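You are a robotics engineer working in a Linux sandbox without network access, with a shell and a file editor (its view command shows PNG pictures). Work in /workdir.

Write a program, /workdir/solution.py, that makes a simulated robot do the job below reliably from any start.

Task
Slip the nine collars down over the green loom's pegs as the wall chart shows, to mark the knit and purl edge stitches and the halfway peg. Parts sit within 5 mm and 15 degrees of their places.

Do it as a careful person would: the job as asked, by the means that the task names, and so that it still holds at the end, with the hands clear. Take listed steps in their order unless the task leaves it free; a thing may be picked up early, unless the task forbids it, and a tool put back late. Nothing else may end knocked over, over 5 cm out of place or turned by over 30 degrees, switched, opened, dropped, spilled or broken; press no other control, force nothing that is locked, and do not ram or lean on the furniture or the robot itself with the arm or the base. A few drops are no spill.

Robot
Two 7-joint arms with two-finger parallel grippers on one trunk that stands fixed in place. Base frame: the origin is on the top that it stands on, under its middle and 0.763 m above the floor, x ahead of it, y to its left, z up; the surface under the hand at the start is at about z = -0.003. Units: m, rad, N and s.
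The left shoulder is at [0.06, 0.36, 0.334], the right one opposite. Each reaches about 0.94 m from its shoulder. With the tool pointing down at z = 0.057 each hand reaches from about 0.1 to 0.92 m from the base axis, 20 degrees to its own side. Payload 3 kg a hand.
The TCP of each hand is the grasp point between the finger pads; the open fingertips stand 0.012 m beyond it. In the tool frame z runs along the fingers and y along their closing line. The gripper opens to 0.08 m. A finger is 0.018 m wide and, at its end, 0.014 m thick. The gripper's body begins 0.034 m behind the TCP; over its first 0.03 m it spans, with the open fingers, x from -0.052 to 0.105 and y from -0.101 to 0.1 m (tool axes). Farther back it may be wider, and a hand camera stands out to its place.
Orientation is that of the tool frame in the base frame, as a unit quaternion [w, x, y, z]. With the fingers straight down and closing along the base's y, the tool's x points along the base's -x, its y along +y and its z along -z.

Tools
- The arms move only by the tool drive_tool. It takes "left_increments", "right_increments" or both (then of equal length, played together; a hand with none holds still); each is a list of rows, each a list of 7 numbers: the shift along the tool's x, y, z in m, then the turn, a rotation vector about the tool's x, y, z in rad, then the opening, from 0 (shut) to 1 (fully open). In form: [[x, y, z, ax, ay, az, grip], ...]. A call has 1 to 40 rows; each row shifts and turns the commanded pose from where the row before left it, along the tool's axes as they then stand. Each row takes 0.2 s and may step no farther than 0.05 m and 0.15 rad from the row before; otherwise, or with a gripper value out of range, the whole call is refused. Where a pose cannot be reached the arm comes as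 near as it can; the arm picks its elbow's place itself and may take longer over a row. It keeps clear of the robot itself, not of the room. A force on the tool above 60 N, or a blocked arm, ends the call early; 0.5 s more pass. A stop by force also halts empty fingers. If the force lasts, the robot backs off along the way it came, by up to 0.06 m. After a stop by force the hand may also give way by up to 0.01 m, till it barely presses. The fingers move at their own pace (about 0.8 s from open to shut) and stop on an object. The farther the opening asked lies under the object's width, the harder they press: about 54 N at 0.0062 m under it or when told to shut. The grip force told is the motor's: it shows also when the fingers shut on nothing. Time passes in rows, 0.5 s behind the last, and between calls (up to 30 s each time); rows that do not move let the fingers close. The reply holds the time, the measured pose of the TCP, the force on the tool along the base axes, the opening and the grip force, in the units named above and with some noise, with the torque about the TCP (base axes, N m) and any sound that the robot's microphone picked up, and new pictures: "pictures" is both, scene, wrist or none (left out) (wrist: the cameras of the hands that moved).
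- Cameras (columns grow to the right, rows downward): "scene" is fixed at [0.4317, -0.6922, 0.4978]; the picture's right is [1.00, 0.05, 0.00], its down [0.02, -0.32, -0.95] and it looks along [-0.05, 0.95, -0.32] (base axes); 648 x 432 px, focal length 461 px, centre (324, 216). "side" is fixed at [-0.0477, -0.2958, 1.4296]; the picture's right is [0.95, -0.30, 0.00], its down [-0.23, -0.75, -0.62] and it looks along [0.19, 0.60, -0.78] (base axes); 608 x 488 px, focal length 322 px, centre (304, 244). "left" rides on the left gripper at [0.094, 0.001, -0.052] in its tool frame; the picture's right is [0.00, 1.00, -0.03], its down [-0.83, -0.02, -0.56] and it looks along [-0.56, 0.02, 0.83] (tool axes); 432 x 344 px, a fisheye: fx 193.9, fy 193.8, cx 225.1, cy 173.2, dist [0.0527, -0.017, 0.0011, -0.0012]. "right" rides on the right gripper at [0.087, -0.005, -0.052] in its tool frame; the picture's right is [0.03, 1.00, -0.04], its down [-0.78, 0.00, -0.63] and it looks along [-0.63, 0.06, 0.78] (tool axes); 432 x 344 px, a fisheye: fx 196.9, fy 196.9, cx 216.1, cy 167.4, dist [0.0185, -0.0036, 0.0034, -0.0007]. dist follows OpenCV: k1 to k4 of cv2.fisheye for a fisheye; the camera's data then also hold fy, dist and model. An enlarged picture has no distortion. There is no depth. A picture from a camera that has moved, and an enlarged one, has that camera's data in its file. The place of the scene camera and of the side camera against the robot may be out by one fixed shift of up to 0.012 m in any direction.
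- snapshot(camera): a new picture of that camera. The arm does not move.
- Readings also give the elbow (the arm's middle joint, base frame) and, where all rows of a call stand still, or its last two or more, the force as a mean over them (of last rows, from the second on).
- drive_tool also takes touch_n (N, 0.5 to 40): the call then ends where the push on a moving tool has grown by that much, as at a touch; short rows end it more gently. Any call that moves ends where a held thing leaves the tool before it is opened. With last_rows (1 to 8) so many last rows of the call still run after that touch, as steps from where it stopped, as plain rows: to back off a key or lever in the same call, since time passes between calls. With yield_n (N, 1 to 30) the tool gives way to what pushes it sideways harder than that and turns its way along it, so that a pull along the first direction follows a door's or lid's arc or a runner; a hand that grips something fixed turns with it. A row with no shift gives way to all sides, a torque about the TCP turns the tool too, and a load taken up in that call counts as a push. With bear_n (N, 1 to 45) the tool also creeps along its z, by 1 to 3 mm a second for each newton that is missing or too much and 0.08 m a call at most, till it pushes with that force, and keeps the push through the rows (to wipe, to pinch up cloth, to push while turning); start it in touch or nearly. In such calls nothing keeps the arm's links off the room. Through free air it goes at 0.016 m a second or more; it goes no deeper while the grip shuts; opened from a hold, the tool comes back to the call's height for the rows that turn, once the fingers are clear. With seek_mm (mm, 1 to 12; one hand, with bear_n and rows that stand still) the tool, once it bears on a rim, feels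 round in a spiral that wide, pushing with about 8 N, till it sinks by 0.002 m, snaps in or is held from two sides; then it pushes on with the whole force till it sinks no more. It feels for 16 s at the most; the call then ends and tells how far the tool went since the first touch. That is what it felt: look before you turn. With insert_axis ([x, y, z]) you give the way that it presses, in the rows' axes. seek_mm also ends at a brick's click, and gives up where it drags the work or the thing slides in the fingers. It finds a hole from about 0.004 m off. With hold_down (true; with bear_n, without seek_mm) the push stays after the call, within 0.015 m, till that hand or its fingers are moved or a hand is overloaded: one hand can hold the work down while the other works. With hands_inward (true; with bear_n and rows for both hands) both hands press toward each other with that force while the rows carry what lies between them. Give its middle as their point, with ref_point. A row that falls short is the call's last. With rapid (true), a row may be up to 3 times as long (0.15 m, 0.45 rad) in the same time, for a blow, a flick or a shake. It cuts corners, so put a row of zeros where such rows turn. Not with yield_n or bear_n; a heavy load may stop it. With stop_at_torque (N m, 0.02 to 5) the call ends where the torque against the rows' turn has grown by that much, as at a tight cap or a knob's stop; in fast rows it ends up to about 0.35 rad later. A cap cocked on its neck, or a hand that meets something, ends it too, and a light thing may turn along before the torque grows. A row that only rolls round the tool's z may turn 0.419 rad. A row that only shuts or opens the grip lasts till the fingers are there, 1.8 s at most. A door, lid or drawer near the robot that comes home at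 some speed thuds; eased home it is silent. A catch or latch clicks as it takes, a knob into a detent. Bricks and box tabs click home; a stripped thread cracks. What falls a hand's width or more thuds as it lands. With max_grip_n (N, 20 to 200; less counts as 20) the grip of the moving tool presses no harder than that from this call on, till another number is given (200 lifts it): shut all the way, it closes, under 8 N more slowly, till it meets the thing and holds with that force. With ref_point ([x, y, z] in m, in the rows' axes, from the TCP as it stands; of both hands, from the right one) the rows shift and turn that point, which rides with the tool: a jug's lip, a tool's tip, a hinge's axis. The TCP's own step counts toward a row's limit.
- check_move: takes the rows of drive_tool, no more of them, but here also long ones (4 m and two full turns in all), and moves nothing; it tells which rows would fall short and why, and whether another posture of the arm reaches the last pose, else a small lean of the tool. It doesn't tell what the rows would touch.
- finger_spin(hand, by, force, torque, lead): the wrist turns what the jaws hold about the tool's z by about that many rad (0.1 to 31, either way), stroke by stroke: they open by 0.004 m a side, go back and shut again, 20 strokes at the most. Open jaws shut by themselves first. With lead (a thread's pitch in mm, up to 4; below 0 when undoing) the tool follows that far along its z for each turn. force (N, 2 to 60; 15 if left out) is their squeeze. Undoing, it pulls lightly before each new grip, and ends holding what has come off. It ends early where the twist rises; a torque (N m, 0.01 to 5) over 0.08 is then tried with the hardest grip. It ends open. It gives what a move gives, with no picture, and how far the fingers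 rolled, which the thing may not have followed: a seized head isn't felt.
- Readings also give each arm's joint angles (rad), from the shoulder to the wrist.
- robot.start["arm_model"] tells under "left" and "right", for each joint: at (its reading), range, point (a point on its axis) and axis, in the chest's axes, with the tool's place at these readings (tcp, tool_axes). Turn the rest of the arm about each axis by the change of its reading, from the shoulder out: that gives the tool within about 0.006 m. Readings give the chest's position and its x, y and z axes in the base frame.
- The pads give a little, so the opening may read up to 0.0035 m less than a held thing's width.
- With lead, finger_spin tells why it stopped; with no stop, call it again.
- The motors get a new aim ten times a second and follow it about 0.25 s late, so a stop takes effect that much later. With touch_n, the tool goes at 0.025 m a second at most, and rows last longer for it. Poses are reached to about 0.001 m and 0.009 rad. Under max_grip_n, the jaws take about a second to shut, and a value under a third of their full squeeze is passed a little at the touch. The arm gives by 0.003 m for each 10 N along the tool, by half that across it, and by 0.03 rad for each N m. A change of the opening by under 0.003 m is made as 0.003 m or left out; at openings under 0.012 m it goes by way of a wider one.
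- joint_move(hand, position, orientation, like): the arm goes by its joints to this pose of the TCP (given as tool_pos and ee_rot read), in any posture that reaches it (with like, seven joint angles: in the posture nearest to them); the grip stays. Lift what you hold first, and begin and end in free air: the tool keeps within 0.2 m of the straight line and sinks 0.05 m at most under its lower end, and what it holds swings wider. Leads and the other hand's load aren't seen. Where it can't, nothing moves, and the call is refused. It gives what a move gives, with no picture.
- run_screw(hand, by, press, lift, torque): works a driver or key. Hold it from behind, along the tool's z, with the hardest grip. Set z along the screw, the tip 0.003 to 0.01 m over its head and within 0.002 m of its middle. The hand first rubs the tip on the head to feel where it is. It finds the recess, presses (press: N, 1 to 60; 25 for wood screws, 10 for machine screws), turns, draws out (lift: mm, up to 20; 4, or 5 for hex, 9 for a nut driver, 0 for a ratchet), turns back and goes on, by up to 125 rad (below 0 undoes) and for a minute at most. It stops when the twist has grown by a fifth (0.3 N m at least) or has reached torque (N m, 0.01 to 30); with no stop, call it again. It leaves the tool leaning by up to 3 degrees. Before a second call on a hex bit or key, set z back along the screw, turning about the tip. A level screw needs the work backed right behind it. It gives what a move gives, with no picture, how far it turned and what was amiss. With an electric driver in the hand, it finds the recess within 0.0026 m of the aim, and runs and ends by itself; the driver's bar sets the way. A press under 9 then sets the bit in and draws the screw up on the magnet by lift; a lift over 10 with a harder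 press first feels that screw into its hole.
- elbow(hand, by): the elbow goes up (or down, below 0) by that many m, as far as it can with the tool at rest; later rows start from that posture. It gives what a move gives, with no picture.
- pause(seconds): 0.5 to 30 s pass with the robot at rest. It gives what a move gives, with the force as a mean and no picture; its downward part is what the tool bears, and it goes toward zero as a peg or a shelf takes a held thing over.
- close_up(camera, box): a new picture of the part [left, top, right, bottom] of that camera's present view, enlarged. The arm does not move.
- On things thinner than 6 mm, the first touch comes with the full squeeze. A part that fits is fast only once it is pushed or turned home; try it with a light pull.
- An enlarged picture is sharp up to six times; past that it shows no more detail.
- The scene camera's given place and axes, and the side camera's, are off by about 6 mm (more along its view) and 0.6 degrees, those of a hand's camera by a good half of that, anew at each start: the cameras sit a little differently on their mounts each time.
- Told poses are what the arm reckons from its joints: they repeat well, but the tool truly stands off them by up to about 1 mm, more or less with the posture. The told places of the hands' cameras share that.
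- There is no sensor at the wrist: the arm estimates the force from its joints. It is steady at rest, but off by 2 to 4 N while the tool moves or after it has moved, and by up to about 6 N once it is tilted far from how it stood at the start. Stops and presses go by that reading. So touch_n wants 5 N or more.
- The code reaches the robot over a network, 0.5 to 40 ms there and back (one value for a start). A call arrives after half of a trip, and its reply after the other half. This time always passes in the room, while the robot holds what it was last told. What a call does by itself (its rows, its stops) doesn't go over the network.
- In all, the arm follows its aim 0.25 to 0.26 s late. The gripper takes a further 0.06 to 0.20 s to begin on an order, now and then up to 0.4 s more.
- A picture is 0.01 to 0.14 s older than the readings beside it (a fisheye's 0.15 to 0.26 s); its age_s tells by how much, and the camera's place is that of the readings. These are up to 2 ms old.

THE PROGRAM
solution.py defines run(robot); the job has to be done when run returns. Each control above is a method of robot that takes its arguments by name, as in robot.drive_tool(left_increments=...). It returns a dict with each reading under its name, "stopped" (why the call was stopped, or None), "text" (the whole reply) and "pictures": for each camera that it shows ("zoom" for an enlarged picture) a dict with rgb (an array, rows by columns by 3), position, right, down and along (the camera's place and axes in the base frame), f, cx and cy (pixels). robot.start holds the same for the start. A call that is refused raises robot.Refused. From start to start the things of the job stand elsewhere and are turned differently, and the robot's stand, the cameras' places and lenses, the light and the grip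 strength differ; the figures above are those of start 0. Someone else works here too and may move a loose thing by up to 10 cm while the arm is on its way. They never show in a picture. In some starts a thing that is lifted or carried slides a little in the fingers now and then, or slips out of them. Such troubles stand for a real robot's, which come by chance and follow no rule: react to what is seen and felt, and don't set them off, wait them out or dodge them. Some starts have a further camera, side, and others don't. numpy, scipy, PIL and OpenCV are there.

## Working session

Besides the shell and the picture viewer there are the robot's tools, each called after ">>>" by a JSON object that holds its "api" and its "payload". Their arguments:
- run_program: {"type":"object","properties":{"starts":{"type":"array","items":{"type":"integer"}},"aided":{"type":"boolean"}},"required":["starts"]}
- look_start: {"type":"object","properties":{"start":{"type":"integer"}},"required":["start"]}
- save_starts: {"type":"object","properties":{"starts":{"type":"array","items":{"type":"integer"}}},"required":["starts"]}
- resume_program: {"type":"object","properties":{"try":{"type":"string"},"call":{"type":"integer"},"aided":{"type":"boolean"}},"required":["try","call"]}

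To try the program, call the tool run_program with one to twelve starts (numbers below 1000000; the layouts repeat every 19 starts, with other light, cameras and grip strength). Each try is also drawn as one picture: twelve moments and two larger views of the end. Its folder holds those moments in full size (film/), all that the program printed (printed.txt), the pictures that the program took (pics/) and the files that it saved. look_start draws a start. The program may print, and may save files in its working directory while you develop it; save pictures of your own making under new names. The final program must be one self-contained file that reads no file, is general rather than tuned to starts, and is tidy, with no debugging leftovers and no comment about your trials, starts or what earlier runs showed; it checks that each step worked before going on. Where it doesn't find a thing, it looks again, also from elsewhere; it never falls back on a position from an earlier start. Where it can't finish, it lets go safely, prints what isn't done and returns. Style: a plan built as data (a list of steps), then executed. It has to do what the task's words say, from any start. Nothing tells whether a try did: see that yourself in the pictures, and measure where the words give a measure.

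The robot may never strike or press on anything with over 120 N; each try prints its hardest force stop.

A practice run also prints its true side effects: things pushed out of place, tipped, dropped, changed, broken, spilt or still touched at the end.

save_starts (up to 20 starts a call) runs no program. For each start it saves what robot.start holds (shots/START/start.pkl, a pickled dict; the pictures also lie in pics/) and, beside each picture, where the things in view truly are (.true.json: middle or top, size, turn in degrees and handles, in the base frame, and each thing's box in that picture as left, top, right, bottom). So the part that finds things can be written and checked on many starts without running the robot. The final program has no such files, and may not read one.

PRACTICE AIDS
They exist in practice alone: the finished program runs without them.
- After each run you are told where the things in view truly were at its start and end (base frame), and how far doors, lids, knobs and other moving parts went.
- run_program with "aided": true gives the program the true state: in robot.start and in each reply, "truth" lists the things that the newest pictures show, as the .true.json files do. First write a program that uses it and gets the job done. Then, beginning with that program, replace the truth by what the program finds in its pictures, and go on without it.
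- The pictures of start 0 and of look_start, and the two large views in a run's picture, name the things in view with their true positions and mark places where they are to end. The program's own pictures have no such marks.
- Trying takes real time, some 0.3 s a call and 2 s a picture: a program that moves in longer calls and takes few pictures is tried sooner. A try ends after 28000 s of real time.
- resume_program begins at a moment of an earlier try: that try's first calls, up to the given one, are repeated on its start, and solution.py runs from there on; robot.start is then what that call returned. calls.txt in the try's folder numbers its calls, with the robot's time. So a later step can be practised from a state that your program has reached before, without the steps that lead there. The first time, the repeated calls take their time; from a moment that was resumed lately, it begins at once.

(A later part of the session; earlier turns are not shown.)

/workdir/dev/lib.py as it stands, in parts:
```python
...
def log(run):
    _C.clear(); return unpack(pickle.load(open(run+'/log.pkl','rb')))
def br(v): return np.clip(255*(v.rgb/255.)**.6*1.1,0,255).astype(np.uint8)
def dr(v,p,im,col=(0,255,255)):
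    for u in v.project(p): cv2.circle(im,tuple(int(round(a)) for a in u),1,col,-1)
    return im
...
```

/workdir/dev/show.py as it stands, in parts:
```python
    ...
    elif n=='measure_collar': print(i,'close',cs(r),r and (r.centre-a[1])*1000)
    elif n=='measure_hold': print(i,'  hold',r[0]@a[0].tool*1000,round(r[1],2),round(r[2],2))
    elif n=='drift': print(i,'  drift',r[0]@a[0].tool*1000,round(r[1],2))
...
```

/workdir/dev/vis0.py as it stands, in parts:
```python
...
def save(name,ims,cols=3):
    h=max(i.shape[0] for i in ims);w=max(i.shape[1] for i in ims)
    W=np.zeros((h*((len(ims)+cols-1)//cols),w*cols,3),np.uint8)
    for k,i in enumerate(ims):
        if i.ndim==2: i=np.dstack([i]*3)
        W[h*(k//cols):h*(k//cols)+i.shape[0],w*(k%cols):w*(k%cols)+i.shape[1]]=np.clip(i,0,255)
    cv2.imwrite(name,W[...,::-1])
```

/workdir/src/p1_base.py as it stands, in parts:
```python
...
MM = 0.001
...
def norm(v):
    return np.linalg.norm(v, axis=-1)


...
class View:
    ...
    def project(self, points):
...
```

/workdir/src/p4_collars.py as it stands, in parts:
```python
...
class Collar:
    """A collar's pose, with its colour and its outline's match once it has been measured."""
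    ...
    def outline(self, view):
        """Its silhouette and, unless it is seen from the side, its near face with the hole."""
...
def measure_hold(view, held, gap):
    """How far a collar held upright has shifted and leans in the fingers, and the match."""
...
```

```bash
cd /workdir; python3 dev/show.py runs/015_start4 0 230 | cut -c1-150; cat > dev/hv.py <<'E'
from lib import *
ims=[]
for run in sys.argv[1:]:
  for i,(n,a,r,x) in enumerate(log(run)):
    if n=='measure_hold':
        v,h,gap=a; r=measure_hold(*a); c=Collar(v.tcp+v.tool@h.centre+r[0],v.tool@[np.sin(r[1]),0,np.cos(r[1])],h.scale)
        if r[2]>.55 and norm(r[0])<MM and abs(r[1])<.2: continue
        im=dr(v,c.outline(v)[0][::2],br(v)); u=v.project(v.tcp+v.tool@h.centre); im=cv2.resize(cv2.getRectSubPix(im,(150,150),tuple(map(float,u))),(220,220))
        cv2.putText(im,f'{run[-3:]} {i} {norm(r[0])*1000:.1f} {r[1]:.2f} m{r[2]:.2f}',(0,12),0,.45,(255,255,0)); ims.append(im)
save('v/a.png',ims[:24],6)
E
python3 dev/hv.py runs/015_start4
```

```text
0 survey []
1 park ['right']
3 pegs missing [] [ 2.11  3.18 -5.18] 
4 pegs missing [137, 0] [-0.67 -1.94 -4.34] 
6 found w0.94 w0.95 p0.56 p0.70 w0.90 w0.34L
7 found w0.96 w0.96 p0.75L p0.84 p0.89 p0.59 o0.90 w0.44
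12 close p[141.6 -29.7  -1.8] t4 m0.71 [-0.87  1.83 -6.12]
14 pegs missing [0] [ 0.11 -0.35 -0.22] --------
23 pick FAILED the collar does not show between the fingers
25   lower [ 0.5  -0.01  0.33] (0.016, 0.0, 62.2) -3.01 0.0
26   grip 11.0 (0.0116, 0.5)
27   hold [-0.92  0.19 -0.59] 0.22 0.26
28 set_down []
29   lower [ 0.45 -0.05  0.01] (0.0104, 0.0, 70.4) -2.87 0.0
31 survey []
33 pegs missing [] [1.98 3.46 0.46] 
34 pegs missing [0] [1.15 1.33 0.07] 
36 found w0.94 w0.92 p0.72L w0.94 p0.71 p0.63
37 found p0.79L w0.95 w0.95 p0.86 p0.87 p0.64 o0.93 w0.59
38 found w0.95 w0.88 w0.96 w0.79 o0.79 p0.61 p0.74L p0.70 p0.60
39 found w0.85L w0.94 w0.94 p0.66
44 close p[141.2 -29.4  -2.5] t4 m0.71 [-1.41  2.27 -6.38]
46 pegs missing [0] [-0.04  0.01 -0.2 ] --------
55 pick merit 0.8
57   lower [ 0.42  0.35 -0.54] (0.0164, 0.0, 145.8) -3.02 0.0
58   grip 11.0 (0.0112, 2.8)
59   hold [-0.48  0.35 -0.31] 0.15 0.93
60 slip_on [1]
61   hold [-0.4   0.34 -0.25] 0.15 0.98
62   drift [-0.77 -0.13 -0.5 ] 0.77
63   drift [0.51 0.05 0.33] 0.93
64   lower [0.57 0.19 2.27] (0.0116, 2.9, 157.6) -4.03 -0.0
65 STOP left [0.26 0.03 0.03] (np.float64(-4.033936916837366), 0.0) [0.26 0.03 0.03] stopped in row 2 (left hand): the held thing left the tool; the c
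67 pegs missing [0] [1.74 1.25 0.1 ] p-------
82 close None None
88 close w[163.2 -62.5  10.8] t3 m0.77 [ 2.   -2.26  6.89]
90 pick merit 3.1
92   lower [ 0.1   0.48 -0.72] (0.0164, 0.1, 192.4) -3.18 0.0
93   grip 11.0 (0.011, 1.9)
94   hold [-0.34  0.03 -0.22] 0.15 0.87
95 slip_on [2]
96   hold [-0.26 -0.18 -0.17] 0.15 0.9
97   drift [-0.11 -0.39 -0.07] 0.59
98   drift [ 0.14 -0.41  0.09] 0.78
99   lower [-0.17  0.42 -0.09] (0.0116, 4.0, 203.9) -1.75 0.0
101 pegs missing [0] [-0.5   0.08 -0.55] pw------
113 close p[ 132.6 -112.1   -0.5] t89 m0.79 [-1.2  -0.21 -4.42]
115 pick merit 3.7
117   lower [0.12 0.24 0.39] (0.0164, 0.1, 229.9) -3.54 0.0
118   grip 11.0 (0.011, 2.1)
119 set_down [0.84]
120   lower [-0.19 -0.28 -0.19] (0.011, 2.4, 242.6) -0.81 0.84
122 found o0.90 p0.84 w0.45L
126 close p[ 198.3 -177.2   -1.4] t3 m0.67 [ 0.25 -0.07 -0.38]
128 pick merit 3.9
130   lower [ 0.03  0.83 -0.02] (0.016, 0.0, 263.7) -2.02 0.0
131   grip 11.0 (0.011, 2.0)
132   hold [ 0.57 -0.25  0.37] 0.15 0.8
133 slip_on [3]
134   hold [ 0.42 -0.04  0.27] 0.15 0.88
135   drift [-0.01 -0.2  -0.01] 0.59
136   drift [ 0.16 -0.22  0.1 ] 0.81
137   lower [0.42 0.26 0.24] (0.012, 5.8, 274.2) -1.67 0.0
139 pegs missing [0] [-0.12 -0.16  0.29] pwp-----
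153 close None None
158 close w[170.9 -29.7  11.2] t3 m0.91 [-0.94  0.13  7.31]
160 pick merit -0.8
162   lower [-0.17 -0.3  -0.85] (0.016, 0.1, 301.4) -1.24 0.0
163   grip 11.0 (0.012, 14.6)
164   hold [0.17 0.08 0.11] 0.15 0.9
165 slip_on [4]
166   hold [ 0.34 -0.03  0.22] 0.15 0.81
167   drift [ 0.66 -0.26  0.42] 0.7
168   drift [-0.11 -0.39 -0.07] 0.75
169   lower [-0.6  -0.24 -0.25] (0.012, 13.8, 310.7) -1.14 0.0
171 pegs missing [0] [-0.47 -0.49 -0.1 ] pwpw----
182 close p[218.7 -53.7  10.9] t2 m0.70 [-2.34  0.86  6.94]
184 pick merit 3.9
186   lower [-0.32 -0.24 -0.17] (0.016, 0.0, 329.2) -1.1 0.0
187   grip 11.0 (0.011, 1.5)
188   hold [ 0.16 -0.22  0.1 ] 0.15 0.97
189 slip_on [134]
190   hold [0. 0. 0.] 0.15 0.97
191   drift [ 0.66 -0.26  0.42] 0.75
192   drift [-0.08  0.01 -0.05] 0.95
193   lower [-0.3   0.18  2.62] (0.0116, 4.1, 338.5) -1.1 -0.0
194 STOP left [0.29 0.   0.03] (np.float64(-1.0983545294699502), 0.0) [0.29 0.   0.03] stopped in row 2 (left hand): the held thing left the tool; the
196 pegs missing [0] [-0.76 -0.33  0.07] pwpwp---
208 close w[196.8  37.6  11. ] t3 m0.81 [-0.35  0.4   7.08]
210 pick FAILED the collar has moved between the fingers
212   lower [ 0.02 -0.05  0.19] (0.0164, 0.0, 357.2) -1.27 0.0
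213   grip 11.0 (0.011, 2.3)
214   hold [ 1.35 -0.03  0.87] 0.15 0.9
215 set_down FAILED there is no free spot on the table
216 set_down FAILED there is no free spot on the table
217 set_down FAILED there is no free spot on the table
218 set_down FAILED there is no free spot on the table
219 set_down FAILED there is no free spot on the table
220 set_down FAILED there is no free spot on the table
221 set_down FAILED there is no free spot on the table
222 set_down FAILED there is no free spot on the table
223 set_down FAILED there is no free spot on the table
224 set_down FAILED there is no free spot on the table
225 set_down FAILED there is no free spot on the table
```

View /workdir/v/a.png

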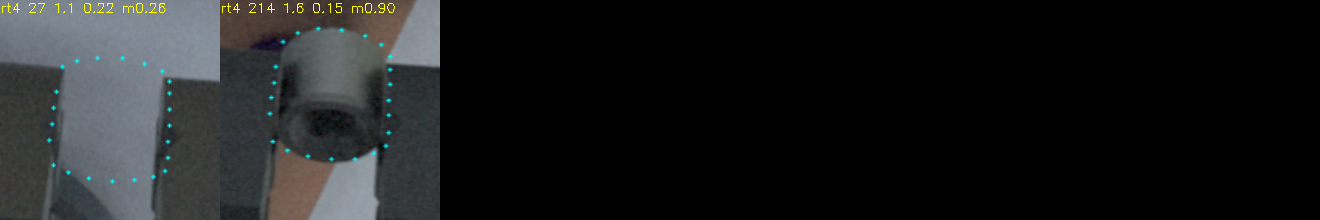

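```bash
cd /workdir && wc -l src/* && cat src/p1_base.py src/p2_arm.py
```

```text
  241 src/p1_base.py
  204 src/p2_arm.py
  162 src/p3_loom.py
  150 src/p4_collars.py
   55 src/p5_grasp.py
  397 src/p6_job.py
   11 src/rail.txt
 1220 total
"""Slip nine collars over the pegs of the serpentine loom, as the wall chart shows."""
from dataclasses import dataclass, replace
from functools import cached_property

import cv2
import numpy as np
from scipy import ndimage, optimize
from scipy.spatial import KDTree
from scipy.spatial.transform import Rotation

MM = 0.001
UP = np.array([0.0, 0.0, 1.0])
GRAIN = 0.02 ** 2  # edge energy that counts as picture noise

# The wall chart: which peg gets which mark, counted from the arrow, and the marks' colours.
CHART = {1: "knit", 2: "purl", 3: "knit", 4: "purl",
         134: "knit", 135: "purl", 136: "knit", 137: "purl", 69: "halfway"}
COLOURS = {"knit": "purple", "purl": "white", "halfway": "orange"}

# Shapes at nominal size; the scale of the set is measured on the loom.
# RAIL holds peg places 0 to 68 about the loom's middle; places 69 to 137 lie opposite them.
# Place 0 bears the arrow instead of a peg.
RAIL = MM * np.array([
    (49.8, -51.8), (67.4, -53.6), (84.8, -54.2), (102.9, -53.3), (120.7, -51.2), (138.0, -48.1),
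    (155.1, -43.4), (170.7, -37.4), (186.0, -31.0), (201.1, -22.9), (215.4, -13.8), (228.9, -3.5),
    (241.0, 8.5), (251.3, 22.2), (259.2, 37.0), (264.3, 53.7), (264.4, 70.6), (259.8, 86.6),
    (251.6, 101.4), (239.6, 113.4), (225.2, 122.2), (208.4, 128.6), (191.9, 132.7), (175.1, 134.0),
    (159.3, 133.9), (142.3, 132.2), (125.0, 129.3), (108.9, 125.4), (92.4, 119.8), (76.5, 112.8),
    (61.4, 104.1), (47.9, 93.3), (34.7, 81.3), (22.7, 68.1), (12.0, 54.5), (3.6, 39.5),
    (-5.6, 22.8), (-12.6, 6.4), (-19.0, -10.6), (-27.1, -26.4), (-36.6, -41.4), (-47.5, -55.2),
    (-59.9, -68.0), (-73.4, -79.3), (-88.3, -88.6), (-104.5, -96.0), (-120.0, -101.1),
    (-137.3, -105.0), (-154.4, -107.7), (-171.2, -108.9), (-188.3, -107.6), (-204.4, -103.3),
    (-219.6, -96.0), (-231.5, -83.4), (-236.4, -68.3), (-233.8, -51.0), (-226.0, -36.2),
    (-215.2, -23.1), (-202.5, -12.0), (-188.2, -2.5), (-173.3, 5.6), (-156.9, 12.6), (-141.9, 18.3),
    (-124.5, 22.7), (-106.6, 25.5), (-88.9, 26.2), (-71.7, 26.2), (-53.8, 26.0), (-41.9, 37.1)])
PLACES = np.concatenate([RAIL, -RAIL])
HALF, COUNT = len(RAIL), len(PLACES)
HEAD_R, HEAD_Z, RAIL_Z = 2.5 * MM, 32.1 * MM, 10.5 * MM
COLLAR_R, MOUTH_R, COLLAR_H = 6 * MM, 3.8 * MM, 8 * MM
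STAND_SIZE, STAND_Z, PIN_Z, PIN_R = np.array([164.3, 66.1]) * MM, 12 * MM, 22.5 * MM, 2.2 * MM
PINS = 16 * MM * np.array([(along, 1 if along % 2 else -1) for along in range(-4, 5)])

# The fingers, in the tool frame.
FULL_GAP, TIP_Z, FINGER_HALF_WIDTH, FINGER_THICK = 80 * MM, 12.2 * MM, 9 * MM, 14.4 * MM
PAD_EDGES = MM * np.array([
    [(8.75, 9.36, -4.5), (8.75, 9.36, 8.0)], [(7.0, 7.75, -5.9), (-7.0, 7.75, -5.9)],
    [(7.5, 2.0, 10.82), (7.5, 8.5, 10.95)], [(-8.75, 1.5, -5.2), (-8.75, 7.0, -5.36)]])

# The collars are soft: they are gripped by position, so that their holes stay open.
SQUEEZE, PLAY, TIP_LIFT = 1.5 * MM, 4 * MM, 1.5 * MM
RIGHTING_TILT = 0.84  # turns a collar that lay on its side far enough to fall on its face


class Failed(Exception):
    """A step did not work."""


# ---------------------------------------------------------------- geometry and pictures

def norm(v):
    return np.linalg.norm(v, axis=-1)


def unit(v):
    return v / (norm(v)[..., None] + 1e-12)


def heading(angle):
    return np.array([np.cos(angle), np.sin(angle), 0.0])


def at_height(point, z):
    return np.array([point[0], point[1], z])


def turn(vector):
    return Rotation.from_rotvec(vector).as_matrix()


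def tool_axes(yaw, tilt=0.0):
    """Fingers down, the camera facing along yaw; tilt raises the camera's side."""
    return turn([0, 0, yaw]) @ turn([0, tilt, 0]) @ np.diag([-1.0, 1.0, -1.0])


def lattice(reach, step):
    """All offsets within +-reach along x, y and z."""
    axes = [step * np.arange(-round(r / step), round(r / step) + 1) for r in reach]
    return np.stack(np.meshgrid(*axes, indexing="ij"), -1)


class View:
    """A picture with its camera's place and axes, and the tool pose it was taken from."""

    def __init__(self, picture, place, axes, tcp=None, tool=None):
        self.picture, self.rgb = picture, np.asarray(picture["rgb"], np.uint8)
        self.place, self.axes, self.tcp, self.tool = place, axes, tcp, tool

    def project(self, points):
        lens, v = self.picture, (points - self.place) @ self.axes.T
        if "dist" in lens:
            radius = norm(v[..., :2]) + 1e-12
            angle = np.arctan2(radius, v[..., 2])
            gain = angle * np.polyval([*lens["dist"][::-1], 1], angle ** 2) / radius
        else:
            gain = 1 / np.maximum(v[..., 2], 1e-4)
        focal = [lens["f"], lens.get("fy", lens["f"])]
        return v[..., :2] * gain[..., None] * focal + [lens["cx"] - 0.5, lens["cy"] - 0.5]

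    def shows(self, points, margin=2):
        pixels = self.project(points)
        return ((pixels > margin) & (pixels < np.array(self.rgb.shape[1::-1]) - 1 - margin)).all(-1)

    @staticmethod
    def read(image, pixels):
        """The image's channels at these pixels."""
        where = np.moveaxis(pixels[..., ::-1], -1, 0)
        return np.stack([ndimage.map_coordinates(image[..., c], where, order=1, mode="nearest")
                         for c in range(image.shape[2])], -1)

    @cached_property
    def tone(self):
        return np.log(cv2.GaussianBlur(self.rgb.astype(np.float32), (0, 0), 1.0) + 15)

    def tones(self, points):
        return self.read(self.tone, self.project(points))

    @cached_property
    def edges(self):
        """Per pixel: the colour edge's doubled direction (two channels) and its energy."""
        gx = cv2.Sobel(self.tone, -1, 1, 0, scale=1 / 8)
        gy = cv2.Sobel(self.tone, -1, 0, 1, scale=1 / 8)
        xx, yy, xy = (gx * gx).sum(-1), (gy * gy).sum(-1), (gx * gy).sum(-1)
        return np.dstack([xx - yy, 2 * xy, xx + yy])

    @cached_property
    def directions(self):
        """The doubled directions, of length near 1 where an edge stands out of the local noise."""
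        energy = self.edges[..., 2]
        noise = ndimage.minimum_filter(cv2.blur(energy, (9, 9)), 41)
        return self.edges[..., :2] / (energy + np.clip(3 * noise, GRAIN / 16, GRAIN))[..., None]

    def trace(self, outline):
        """Pixels of an outline (points, tangents), its normals there, and these doubled."""
        points, tangents = outline
        pixels = self.project(points)
        tx, ty = unit(self.project(points + 1e-5 * tangents) - pixels).T
        return pixels, np.stack([-ty, tx], -1), np.stack([ty * ty - tx * tx, -2 * tx * ty], -1)

    def match(self, outline, shifts, slack=0):
        """How well the outline lies on edges (up to 1) when moved by each of these shifts."""
        pixels, _, doubled = self.trace(outline)
        pixels = np.rint(np.clip(pixels, -300, 800)).astype(int)
        kernel = np.zeros((*np.ptp(pixels, axis=0)[::-1] + 1, 2), np.float32)
        np.add.at(kernel, tuple((pixels - pixels.min(0)).T[::-1]), doubled / len(pixels))
        middle = outline[0].mean(0)
        moves = self.project(middle + shifts) - self.project(middle)
        moves = np.rint(np.clip(moves, -200, 200)).astype(int)
        low, high = moves.reshape(-1, 2).min(0) - slack, moves.reshape(-1, 2).max(0) + slack
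        window = cv2.warpAffine(self.directions, np.c_[np.eye(2), -pixels.min(0) - low],
                                (np.ptp(pixels, axis=0) + 1 + high - low).tolist())
        total = cv2.matchTemplate(window, kernel, cv2.TM_CCORR)
        total = 0.9 * ndimage.maximum_filter(total, 2 * slack + 1) + 0.1 * total
        return total[moves[..., 1] - low[1], moves[..., 0] - low[0]]


def agreement(views, outline):
    """The mean match of outline(view) where it is."""
    return float(np.mean([view.match(outline(view), np.zeros((1, 3))) for view in views]))


def best_shift(views, outline, reach, step):
    """The shift that lays outline(view) on the edges of all views, and its match."""
    shifts = lattice(reach, step).reshape(-1, 3)
    match = np.mean([view.match(outline(view), shifts, 1) for view in views], 0)
    return shifts[match.argmax()], float(match.max())


def drift(view, outline, reach):
    """The shift across the line of sight that lays an outline on the edges, and its match."""
    shifts = lattice([*reach, 0], 0.1 * MM).reshape(-1, 3) @ view.axes
    match = view.match(outline, shifts)
    return shifts[match.argmax()], float(match.max())


def fit_outline(views, outline, guess, spread, searches=(5, 3, 2)):
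    """Adjust the parameters of outline(view, x), known to +-spread, to the nearest edges."""
    guess, spread = np.asarray(guess, float), np.asarray(spread, float)
    change = np.zeros(len(guess))
    for search in searches:
        x, rows, misses, weights = guess + change * spread, [], [], []
        steps = np.linspace(-search, search, 31)
        for view in views:
            shape = outline(view, x)
            pixels, normals, doubled = view.trace(shape)
            edges = view.read(view.edges, pixels[:, None] + steps[:, None] * normals[:, None])
            energy = np.maximum((edges[..., :2] * doubled[:, None]).sum(-1), 1e-9)
            peak = steps[(np.sqrt(energy) * np.exp(-0.5 * (steps / search) ** 2)).argmax(1)]
            energy *= abs(steps - peak[:, None]) <= 1.5
            strength = energy.max(1)
            crest = np.maximum(energy - 0.6 * strength[:, None], 0)
            misses.append(crest @ steps / crest.sum(1))
            weights.append(view.shows(shape[0]) * strength / (strength + GRAIN))
            rows.append(np.stack([
                ((view.project(outline(view, x + 1e-3 * dx)[0]) - pixels) * normals).sum(-1) / 1e-3
                for dx in np.diag(spread)], -1))
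        rows, misses, weights = map(np.concatenate, (rows, misses, weights))
        step = np.zeros(len(guess))
        for width in search * np.array([1, 0.5, 0.3, 0.3]):
            weighted = rows.T * weights / (1 + ((misses - rows @ step) / width) ** 2)
            step = np.linalg.solve(weighted @ rows + np.eye(len(guess)), weighted @ misses - change)
        change += step
    return guess + change * spread


def pad_outline(side, gap):
    """The edges of one black finger pad, in the tool frame."""
    start, span = PAD_EDGES[:, 0], PAD_EDGES[:, 1] - PAD_EDGES[:, 0]
    points = start + np.linspace(0, 1, 12)[:, None, None] * span + [0, gap / 2, 0]
    return points.reshape(-1, 3) * [1, side, 1], np.tile(unit(span), (12, 1)) * [1, side, 1]


def arc(centre, radius, first, second, angles):
    cos, sin = np.cos(angles)[:, None], np.sin(angles)[:, None]
    return centre + radius * (cos * first + sin * second), cos * second - sin * first


def joined(parts):
    return tuple(map(np.concatenate, zip(*parts)))


def peg_outline(view, head, scale, stem=True):
    """The silhouette of a peg's ball head and, if wanted, of its tapered stem."""
    sight = unit(head - view.place)
    across = unit(np.cross(sight, UP))
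    parts = [arc(head, HEAD_R * scale, across, np.cross(across, sight),
                 np.linspace(-0.6, np.pi + 0.6, 18 if stem else 40))]
    if stem:
        depth = np.linspace(5, 17, 6)[:, None] * MM
        parts += [(head + scale * (side * (1.55 * MM + 0.025 * depth) * across - depth * UP),
                   np.tile(UP, (6, 1))) for side in (-1, 1)]
    return joined(parts)

# ---------------------------------------------------------------- arms

class Arm:
    """One arm with its gripper and hand camera."""

    def __init__(self, robot, name):
        self.robot, self.name, self.reading = robot, name, robot.start
        self.side, self.key = 1 if name == "left" else -1, name + "_increments"
        self.shoulder = np.add(robot.start["arm_model"][name]["point"][0],
                               robot.start["chest position"])
        self.aim, self.aim_axes, self.aim_samples = self.tcp, self.axes, 1
        self.yaw = float(np.arctan2(-self.axes[1, 0], -self.axes[0, 0]))
        self.tilt, self.opening, self.resting = 0.0, FULL_GAP, True
        self.lens = robot.start["pictures"][name]
        self.told_place = (self.lens["position"] - self.tcp) @ self.axes
        self.told_axes = self.camera_axes(self.lens) @ self.axes
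        self.eye_place, self.eye_axes, self.calibrated = self.told_place, self.told_axes, False

    @staticmethod
    def camera_axes(picture):
        return Rotation.from_matrix([picture[k] for k in ("right", "down", "along")]).as_matrix()

    @property
    def tcp(self):
        return np.array(self.reading[self.name + "_tool_pos"])

    @property
    def axes(self):
        return Rotation.from_quat(np.roll(self.reading[self.name + "_ee_rot"], -1)).as_matrix()

    @property
    def gap(self):
        return self.reading[self.name + "_finger_gap"]

    def bearing(self, point):
        return float(np.arctan2(point[1] - self.shoulder[1], point[0] - self.shoulder[0]))

    def yaws(self, point, count):
        """The yaws that the wrist can take over this point."""
        return self.bearing(point) - 0.8 * self.side + np.linspace(-2.3, 2.3, count)

    def strain(self, point):
        """How far the point lies outside the ring in which the arm works at ease."""
        return max(abs(norm((point - self.shoulder)[:2]) - 0.54) - 0.2, 0.0)

    def allows(self, tcp, yaw, margin=0.0):
        """Whether the upright hand can be there, clear of the mast and both arms' bases."""
        corners = tcp + np.array([(0, 0.1, 0), (0, -0.1, 0), (0.11, 0, 0)]) @ tool_axes(yaw).T
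        columns = np.array([np.zeros(2), self.shoulder[:2], self.shoulder[:2] * [1, -1]])
        room = norm(corners[:, None, :2] - columns) - [0.09, 0.125, 0.125]
        return self.strain(tcp) < 0.045 and room.min() > margin

    def vantage(self, point, beyond, swing=0.0, margin=0.0):
        """An allowed place for the TCP about so far beyond the point, and its yaw."""
        wanted = self.bearing(point) + swing
        options = [(norm(shift) + 0.01 * abs(yaw - wanted), point + shift + beyond * heading(yaw), yaw)
                   for shift in lattice([0.1, 0.1, 0], 0.025).reshape(-1, 3)
                   for yaw in self.yaws(point, 24)]
        for _, tcp, yaw in sorted(options, key=lambda option: option[0]):
            if self.allows(tcp, yaw, margin):
                return tcp, yaw
        raise Failed("a place to look at is out of reach")

    def can_take(self, tcp, yaw, tilt):
        spin = Rotation.from_matrix(self.aim_axes.T @ tool_axes(yaw, tilt)).as_rotvec()
        row = np.r_[(tcp - self.aim) @ self.aim_axes, spin, self.opening / FULL_GAP].tolist()
        return "would fall short" not in self.robot.check_move(**{self.key: [row]})["text"]

    def rows(self, waypoints, pace):
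        """Rows of drive_tool through waypoints (tcp, yaw, tilt) from the commanded pose."""
        rows, place, axes = [], self.aim, self.aim_axes
        start = np.array([*self.aim, self.yaw, self.tilt])
        for tcp, yaw, tilt in waypoints:
            end = np.array([*tcp, yaw, tilt])
            count = int(max(norm((end - start)[:3]) / pace, norm((end - start)[3:]) / 0.11)) + 1
            for pose in np.linspace(start, end, count + 1)[1:]:
                spin = Rotation.from_matrix(axes.T @ tool_axes(*pose[3:])).as_rotvec()
                spin *= min(1.0, 0.145 / (norm(spin) + 1e-12))
                rows.append(np.r_[(pose[:3] - place) @ axes, spin, self.opening / FULL_GAP].tolist())
                place, axes = pose[:3], axes @ turn(spin)
            start = end
        return rows, axes

    def follow(self, waypoints, pace=0.03, **options):
        """Drive through the waypoints; returns why the arm stopped short, or None."""
        rows, axes = self.rows(waypoints, pace)
        begun = self.yaw
        for first in range(0, len(rows), 40):
            self.reading = self.robot.drive_tool(**{self.key: rows[first:first + 40]}, **options)
            if self.reading["stopped"]:
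                break
        self.aim, self.yaw, self.tilt = waypoints[-1]
        self.aim_axes, self.resting = axes, False
        askew = Rotation.from_matrix(axes.T @ self.axes).magnitude()
        if self.reading["stopped"] or norm(self.tcp - self.aim) > 5 * MM or askew > 0.05:
            stopped = self.reading["stopped"] or "the arm fell short"
            self.take_aim_from_reading((begun + self.yaw) / 2)
            return stopped
        return None

    def take_aim_from_reading(self, rough_yaw):
        self.aim, self.aim_axes, self.aim_samples = self.tcp, self.axes, 0
        yaw = np.arctan2(-self.axes[0, 1], self.axes[1, 1])
        self.yaw = rough_yaw + (yaw - rough_yaw + np.pi) % (2 * np.pi) - np.pi
        self.tilt = float(np.arcsin(self.axes[2, 0]))

    def go(self, waypoints, pace=0.03):
        stopped = self.follow(waypoints, pace)
        if stopped:
            raise Failed(stopped)

    def rise(self, z):
        if self.aim[2] < z - 2 * MM:
            self.go([(at_height(self.aim, z), self.yaw, self.tilt)], 0.012)

    def travel(self, tcp, yaw, tilt=0.0):
        """Go through free air to a pose, turning the hand only well in front of the robot."""
        route = [(np.array(tcp), yaw, tilt)]
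        if abs(yaw - self.yaw) > 0.3 or norm(tcp - self.aim) > 0.1:
            route[:0] = [(np.maximum(place, [0.25, -1, -1]), *angles)
                         for place, *angles in [(self.aim, self.yaw, self.tilt), route[0]]
                         if place[0] < 0.25]
        self.go(route)

    def lower(self, tcp):
        """Feel down to a place from right above it; returns how far above it the tool stopped."""
        self.follow([(at_height(tcp, self.aim[2]), self.yaw, self.tilt), (tcp, self.yaw, self.tilt)],
                    touch_n=8)
        self.rest()
        return self.tcp[2] - tcp[2]

    def rest(self):
        """Let the arm settle, and learn from the reading where it is commanded to be."""
        if not self.resting:
            self.reading, self.resting = self.robot.pause(seconds=0.6), True
            self.aim_samples = min(self.aim_samples + 1, 5)
            askew = Rotation.from_matrix(self.aim_axes.T @ self.axes).as_rotvec()
            self.aim = self.aim + (self.tcp - self.aim) / self.aim_samples
            self.aim_axes = self.aim_axes @ turn(askew / self.aim_samples)

    def grip(self, opening):
        self.opening = opening
        self.reading = self.robot.drive_tool(**{self.key: [[0.0] * 6 + [opening / FULL_GAP]] * 3})
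        if self.reading["stopped"]:
            self.take_aim_from_reading(self.yaw)

    def view_of(self, picture):
        tool = self.camera_axes(picture).T @ self.told_axes
        tcp = picture["position"] - tool @ self.told_place
        return View(picture, tcp + tool @ self.eye_place, self.eye_axes @ tool.T, tcp, tool)

    def snapshot(self):
        self.rest()
        return self.view_of(self.robot.snapshot(camera=self.name)["pictures"][self.name])

    def look(self, point, radius):
        """An enlarged view of what lies within radius of the point."""
        self.rest()
        camera = View(self.lens, self.tcp + self.axes @ self.eye_place, self.eye_axes @ self.axes.T)
        half = int(np.clip(self.lens["f"] * np.arctan2(radius, norm(point - camera.place)), 24, 150))
        middle = np.clip(camera.project(point), half, np.array(camera.rgb.shape[1::-1]) - half)
        box = [int(v) for v in (*(middle - half), *(middle + half))]
        return self.view_of(self.robot.close_up(camera=self.name, box=box)["pictures"]["zoom"])

    def look_down(self, point, swing):
        """A view of about a hand's length around the point, from right above it."""
        tcp, yaw = self.vantage(point + 0.125 * UP, 0.074, swing)
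        self.travel(tcp, yaw, 0.3)
        return self.look(point, 0.105)

    def look_twice(self, point, radius, swing):
        """Two close views of the point from places side by side."""
        tcp, yaw = self.vantage(point + 0.065 * UP, 0.04, swing, 0.028)
        views = []
        places = [tcp + side * 0.028 * heading(yaw + np.pi / 2) for side in (-1, 1)]
        for place in sorted(places, key=lambda place: norm(place - self.aim)):
            self.travel(place, yaw)
            views.append(self.look(point, radius))
        return views

    def calibrate(self):
        """Correct the camera's mounting by where it sees the open finger pads."""
        pads = [pad_outline(side, FULL_GAP - 0.1 * MM) for side in (1, -1)]
        pictures = [self.look(self.tcp + self.axes @ pad[0].mean(0), 21 * MM).picture for pad in pads]
        place, axes, match = fit_mounting(pictures, pads, self.told_place, self.told_axes)
        if match < 0.6:
            raise Failed(f"the {self.name} camera does not make out its fingers")
        self.eye_place, self.eye_axes, self.calibrated = place, axes, True


def fit_mounting(pictures, pads, place, axes):
    """The camera's place and axes in the tool frame that explain pictures of the two pads."""
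    views = {View(picture, place, axes): pad for picture, pad in zip(pictures, pads)}

    def outline(view, x):
        points, tangents = views[view]
        return points @ turn(x[3:]).T + x[:3], tangents

    shift, _ = best_shift(views, views.get, [15 * MM, 9 * MM, 15 * MM], 0.3 * MM)
    x = fit_outline(views, outline, [*shift, 0, 0, 0], [2 * MM] * 3 + [0.003] * 3)
    match = min(agreement([view], lambda v: outline(v, x)) for view in views)
    return (place - x[:3]) @ turn(x[3:]), axes @ turn(x[3:]), match
```

```bash
cd /workdir && cat src/p3_loom.py
```

```text
# ---------------------------------------------------------------- the loom and the stand

@dataclass
class Placing:
    """Where a flat shape lies, how it is turned and how large it is."""
    centre: np.ndarray
    yaw: float
    scale: float

    def points(self, shape):
        return self.centre + self.scale * shape @ turn([0, 0, self.yaw])[:, :2].T


class Loom(Placing):
    """The loom; its centre is at the height of the peg heads."""

    @property
    def heads(self):
        return self.points(PLACES)

    @property
    def table_z(self):
        return self.centre[2] - HEAD_Z * self.scale

    def seat(self, peg):
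        """The middle of a collar that is right down on this peg."""
        return self.heads[peg] + (RAIL_Z + COLLAR_H / 2 - HEAD_Z) * self.scale * UP

    def fitted(self, measured, rescale):
        """The loom that lies best on the measured heads {place: point}."""
        seen = np.array(list(measured.values()))
        model, flat = PLACES[list(measured)] @ [1, 1j], seen[:, :2] @ [1, 1j]
        spread = model - model.mean()
        gain = np.vdot(spread, flat) / np.vdot(spread, spread)
        gain = gain if rescale else gain / abs(gain) * self.scale
        centre = flat.mean() - gain * model.mean()
        return Loom(np.array([centre.real, centre.imag, np.median(seen[:, 2])]),
                    float(np.angle(gain)), float(abs(gain)))

    def around(self, point, reach):
        return [int(i) for i in np.flatnonzero(norm((self.heads - point)[:, :2]) < reach)]


class Stand(Placing):
    """The collar stand; its centre is on its top."""

    @property
    def pins(self):
        return self.points(PINS) + (PIN_Z - STAND_Z) * self.scale * UP

    @property
    def top(self):
        grid = np.meshgrid(np.linspace(-0.5, 0.5, 56), np.linspace(-0.5, 0.5, 23))
        return self.points(STAND_SIZE * np.stack(grid, -1).reshape(-1, 2))

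    def outline(self):
        corners = self.points(STAND_SIZE / 2 * [(1, 1), (-1, 1), (-1, -1), (1, -1)])
        return joined([(np.linspace(a, b, count), np.tile(unit(b - a), (count, 1)))
                       for a, b, count in zip(corners, np.roll(corners, -1, 0), (50, 25) * 2)])

    def pin_outline(self):
        return joined([arc(pin, 0.85 * PIN_R * self.scale, *np.eye(3)[:2], np.arange(12) * np.pi / 6)
                       for pin in self.pins])

    def refined(self, views):
        """The stand laid on its edges in closer views, turned so that its pins match."""
        def stand(x):
            return Stand(at_height(x, self.centre[2]), x[2], self.scale)

        x = fit_outline(views, lambda view, x: stand(x).outline(), [*self.centre[:2], self.yaw],
                        [4 * MM, 4 * MM, 0.05], (15, 8, 3))
        return max(stand(x), stand(x + [0, 0, np.pi]),
                   key=lambda s: agreement(views, lambda view: s.pin_outline()))


class Ground:
    """A wide view laid flat on a level plane."""
    STEP = 2.5 * MM

    def __init__(self, view, z):
        self.points = at_height(view.place, z) + lattice([0.4, 0.55, 0], self.STEP)[:, :, 0]
        sight = (self.points - view.place) @ view.tool
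        self.seen = view.shows(self.points) & (-sight[..., 0] < 2 * sight[..., 2])
        tone = view.tones(self.points)
        self.red, self.green, self.blue = np.moveaxis(tone - np.median(tone[self.seen], 0), -1, 0)

    @cached_property
    def room(self):
        """Per cell: how far the bare table top extends around it."""
        tint = cv2.blur(np.hypot(self.red - self.green, self.blue - self.green), (3, 3))
        bare = (tint < 0.25) & (ndimage.gaussian_gradient_magnitude(self.green, 1) < 0.05)
        return ndimage.distance_transform_edt(bare & self.seen) * self.STEP

    def read(self, image, points):
        cells = np.moveaxis((points - self.points[0, 0])[..., :2] / self.STEP, -1, 0)
        return ndimage.map_coordinates(image, cells, order=1)

    def locate(self, mask, shape, weights, scales):
        """Centre, yaw and scale at which weighted points cover the mask best, and how well."""
        wide, fine = (cv2.GaussianBlur(np.float32(mask & self.seen), (0, 0), s) for s in (3, 1.5))
        half, guesses = int(1.2 * norm(shape).max() / self.STEP), []
        for yaw in np.radians(np.arange(-180, 0, 3)):
            for scale in scales:
                cells = Placing(np.zeros(3), yaw, scale / self.STEP).points(shape)[:, :2]
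                kernel = np.zeros((2 * half + 1, 2 * half + 1), np.float32)
                np.add.at(kernel, tuple(np.rint(cells + half).astype(int).T), weights)
                cover = cv2.filter2D(wide, -1, kernel, borderType=cv2.BORDER_CONSTANT)
                centre = self.points.reshape(-1, 3)[cover.argmax()]
                guesses.append((cover.max(), [*centre[:2], yaw, scale]))
        x = np.array(max(guesses)[1])
        for image in (wide, fine):
            best = optimize.minimize(
                lambda x: -weights @ self.read(image, Placing(at_height(x, 0), *x[2:]).points(shape)),
                x, method="Nelder-Mead",
                options={"initial_simplex": np.vstack([x, x + np.diag([0.004, 0.004, 0.02, 0.02])])})
            x = best.x
        return x[:2], x[2], x[3], -best.fun


def find_loom(view, table_z):
    """The rough place of the green loom in a wide view from above, or None."""
    ground = Ground(view, table_z + RAIL_Z)
    green = (ground.green - ground.blue > 0.35) & (ground.green - ground.red > -0.08)
    centre, yaw, scale, cover = ground.locate(green, PLACES, np.ones(COUNT) / COUNT, (0.92, 1, 1.08))
    if cover < 0.55 or not 0.8 < scale < 1.2:
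        return None
    return Loom(at_height(centre, table_z + HEAD_Z * scale), yaw, scale)


def find_stand(view, table_z, scale):
    """The rough place of the brown stand in a wide view from above, or None."""
    ground = Ground(view, table_z + STAND_Z * scale)
    brown = (ground.red - ground.green > 0.08) & (ground.red - ground.blue > 0.12)
    shape = lattice([*STAND_SIZE / 2 + 12 * MM, 0], 3 * MM).reshape(-1, 3)[:, :2]
    inside = (abs(shape) < STAND_SIZE / 2).all(1)
    weights = inside / inside.sum() - ~inside / (~inside).sum()
    centre, yaw, _, cover = ground.locate(brown, shape, weights, [scale])
    return Stand(at_height(centre, table_z + STAND_Z * scale), yaw, scale) if cover > 0.45 else None


def measure_pegs(views, loom, places, reach):
    """The heads {place: point} of those pegs that all views show, within reach of the loom's."""
    heads, scale = loom.heads, loom.scale
    shifts = lattice(reach, 1 * MM).reshape(-1, 3)
    match = 0
    for view in views:
        for place in places:
            slack = round(0.8 * MM * view.picture["f"] / norm(heads[place] - view.place))
            match = match + view.match(peg_outline(view, heads[place], scale), shifts, slack)
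    heads, measured = heads + shifts[match.argmax()], {}
    for place in places:
        shift, match = best_shift(views, lambda view: peg_outline(view, heads[place], scale),
                                  [1.8 * MM, 1.8 * MM, 1.2 * MM], 0.3 * MM)
        head = fit_outline(views, lambda view, x: peg_outline(view, x, scale, stem=False),
                           heads[place] + shift, [1 * MM] * 3, (3, 2))
        worst = min(agreement([view], lambda v: peg_outline(v, head, scale)) for view in views)
        if match > 0.5 and worst > 0.3:
            measured[place] = head
    return measured
```

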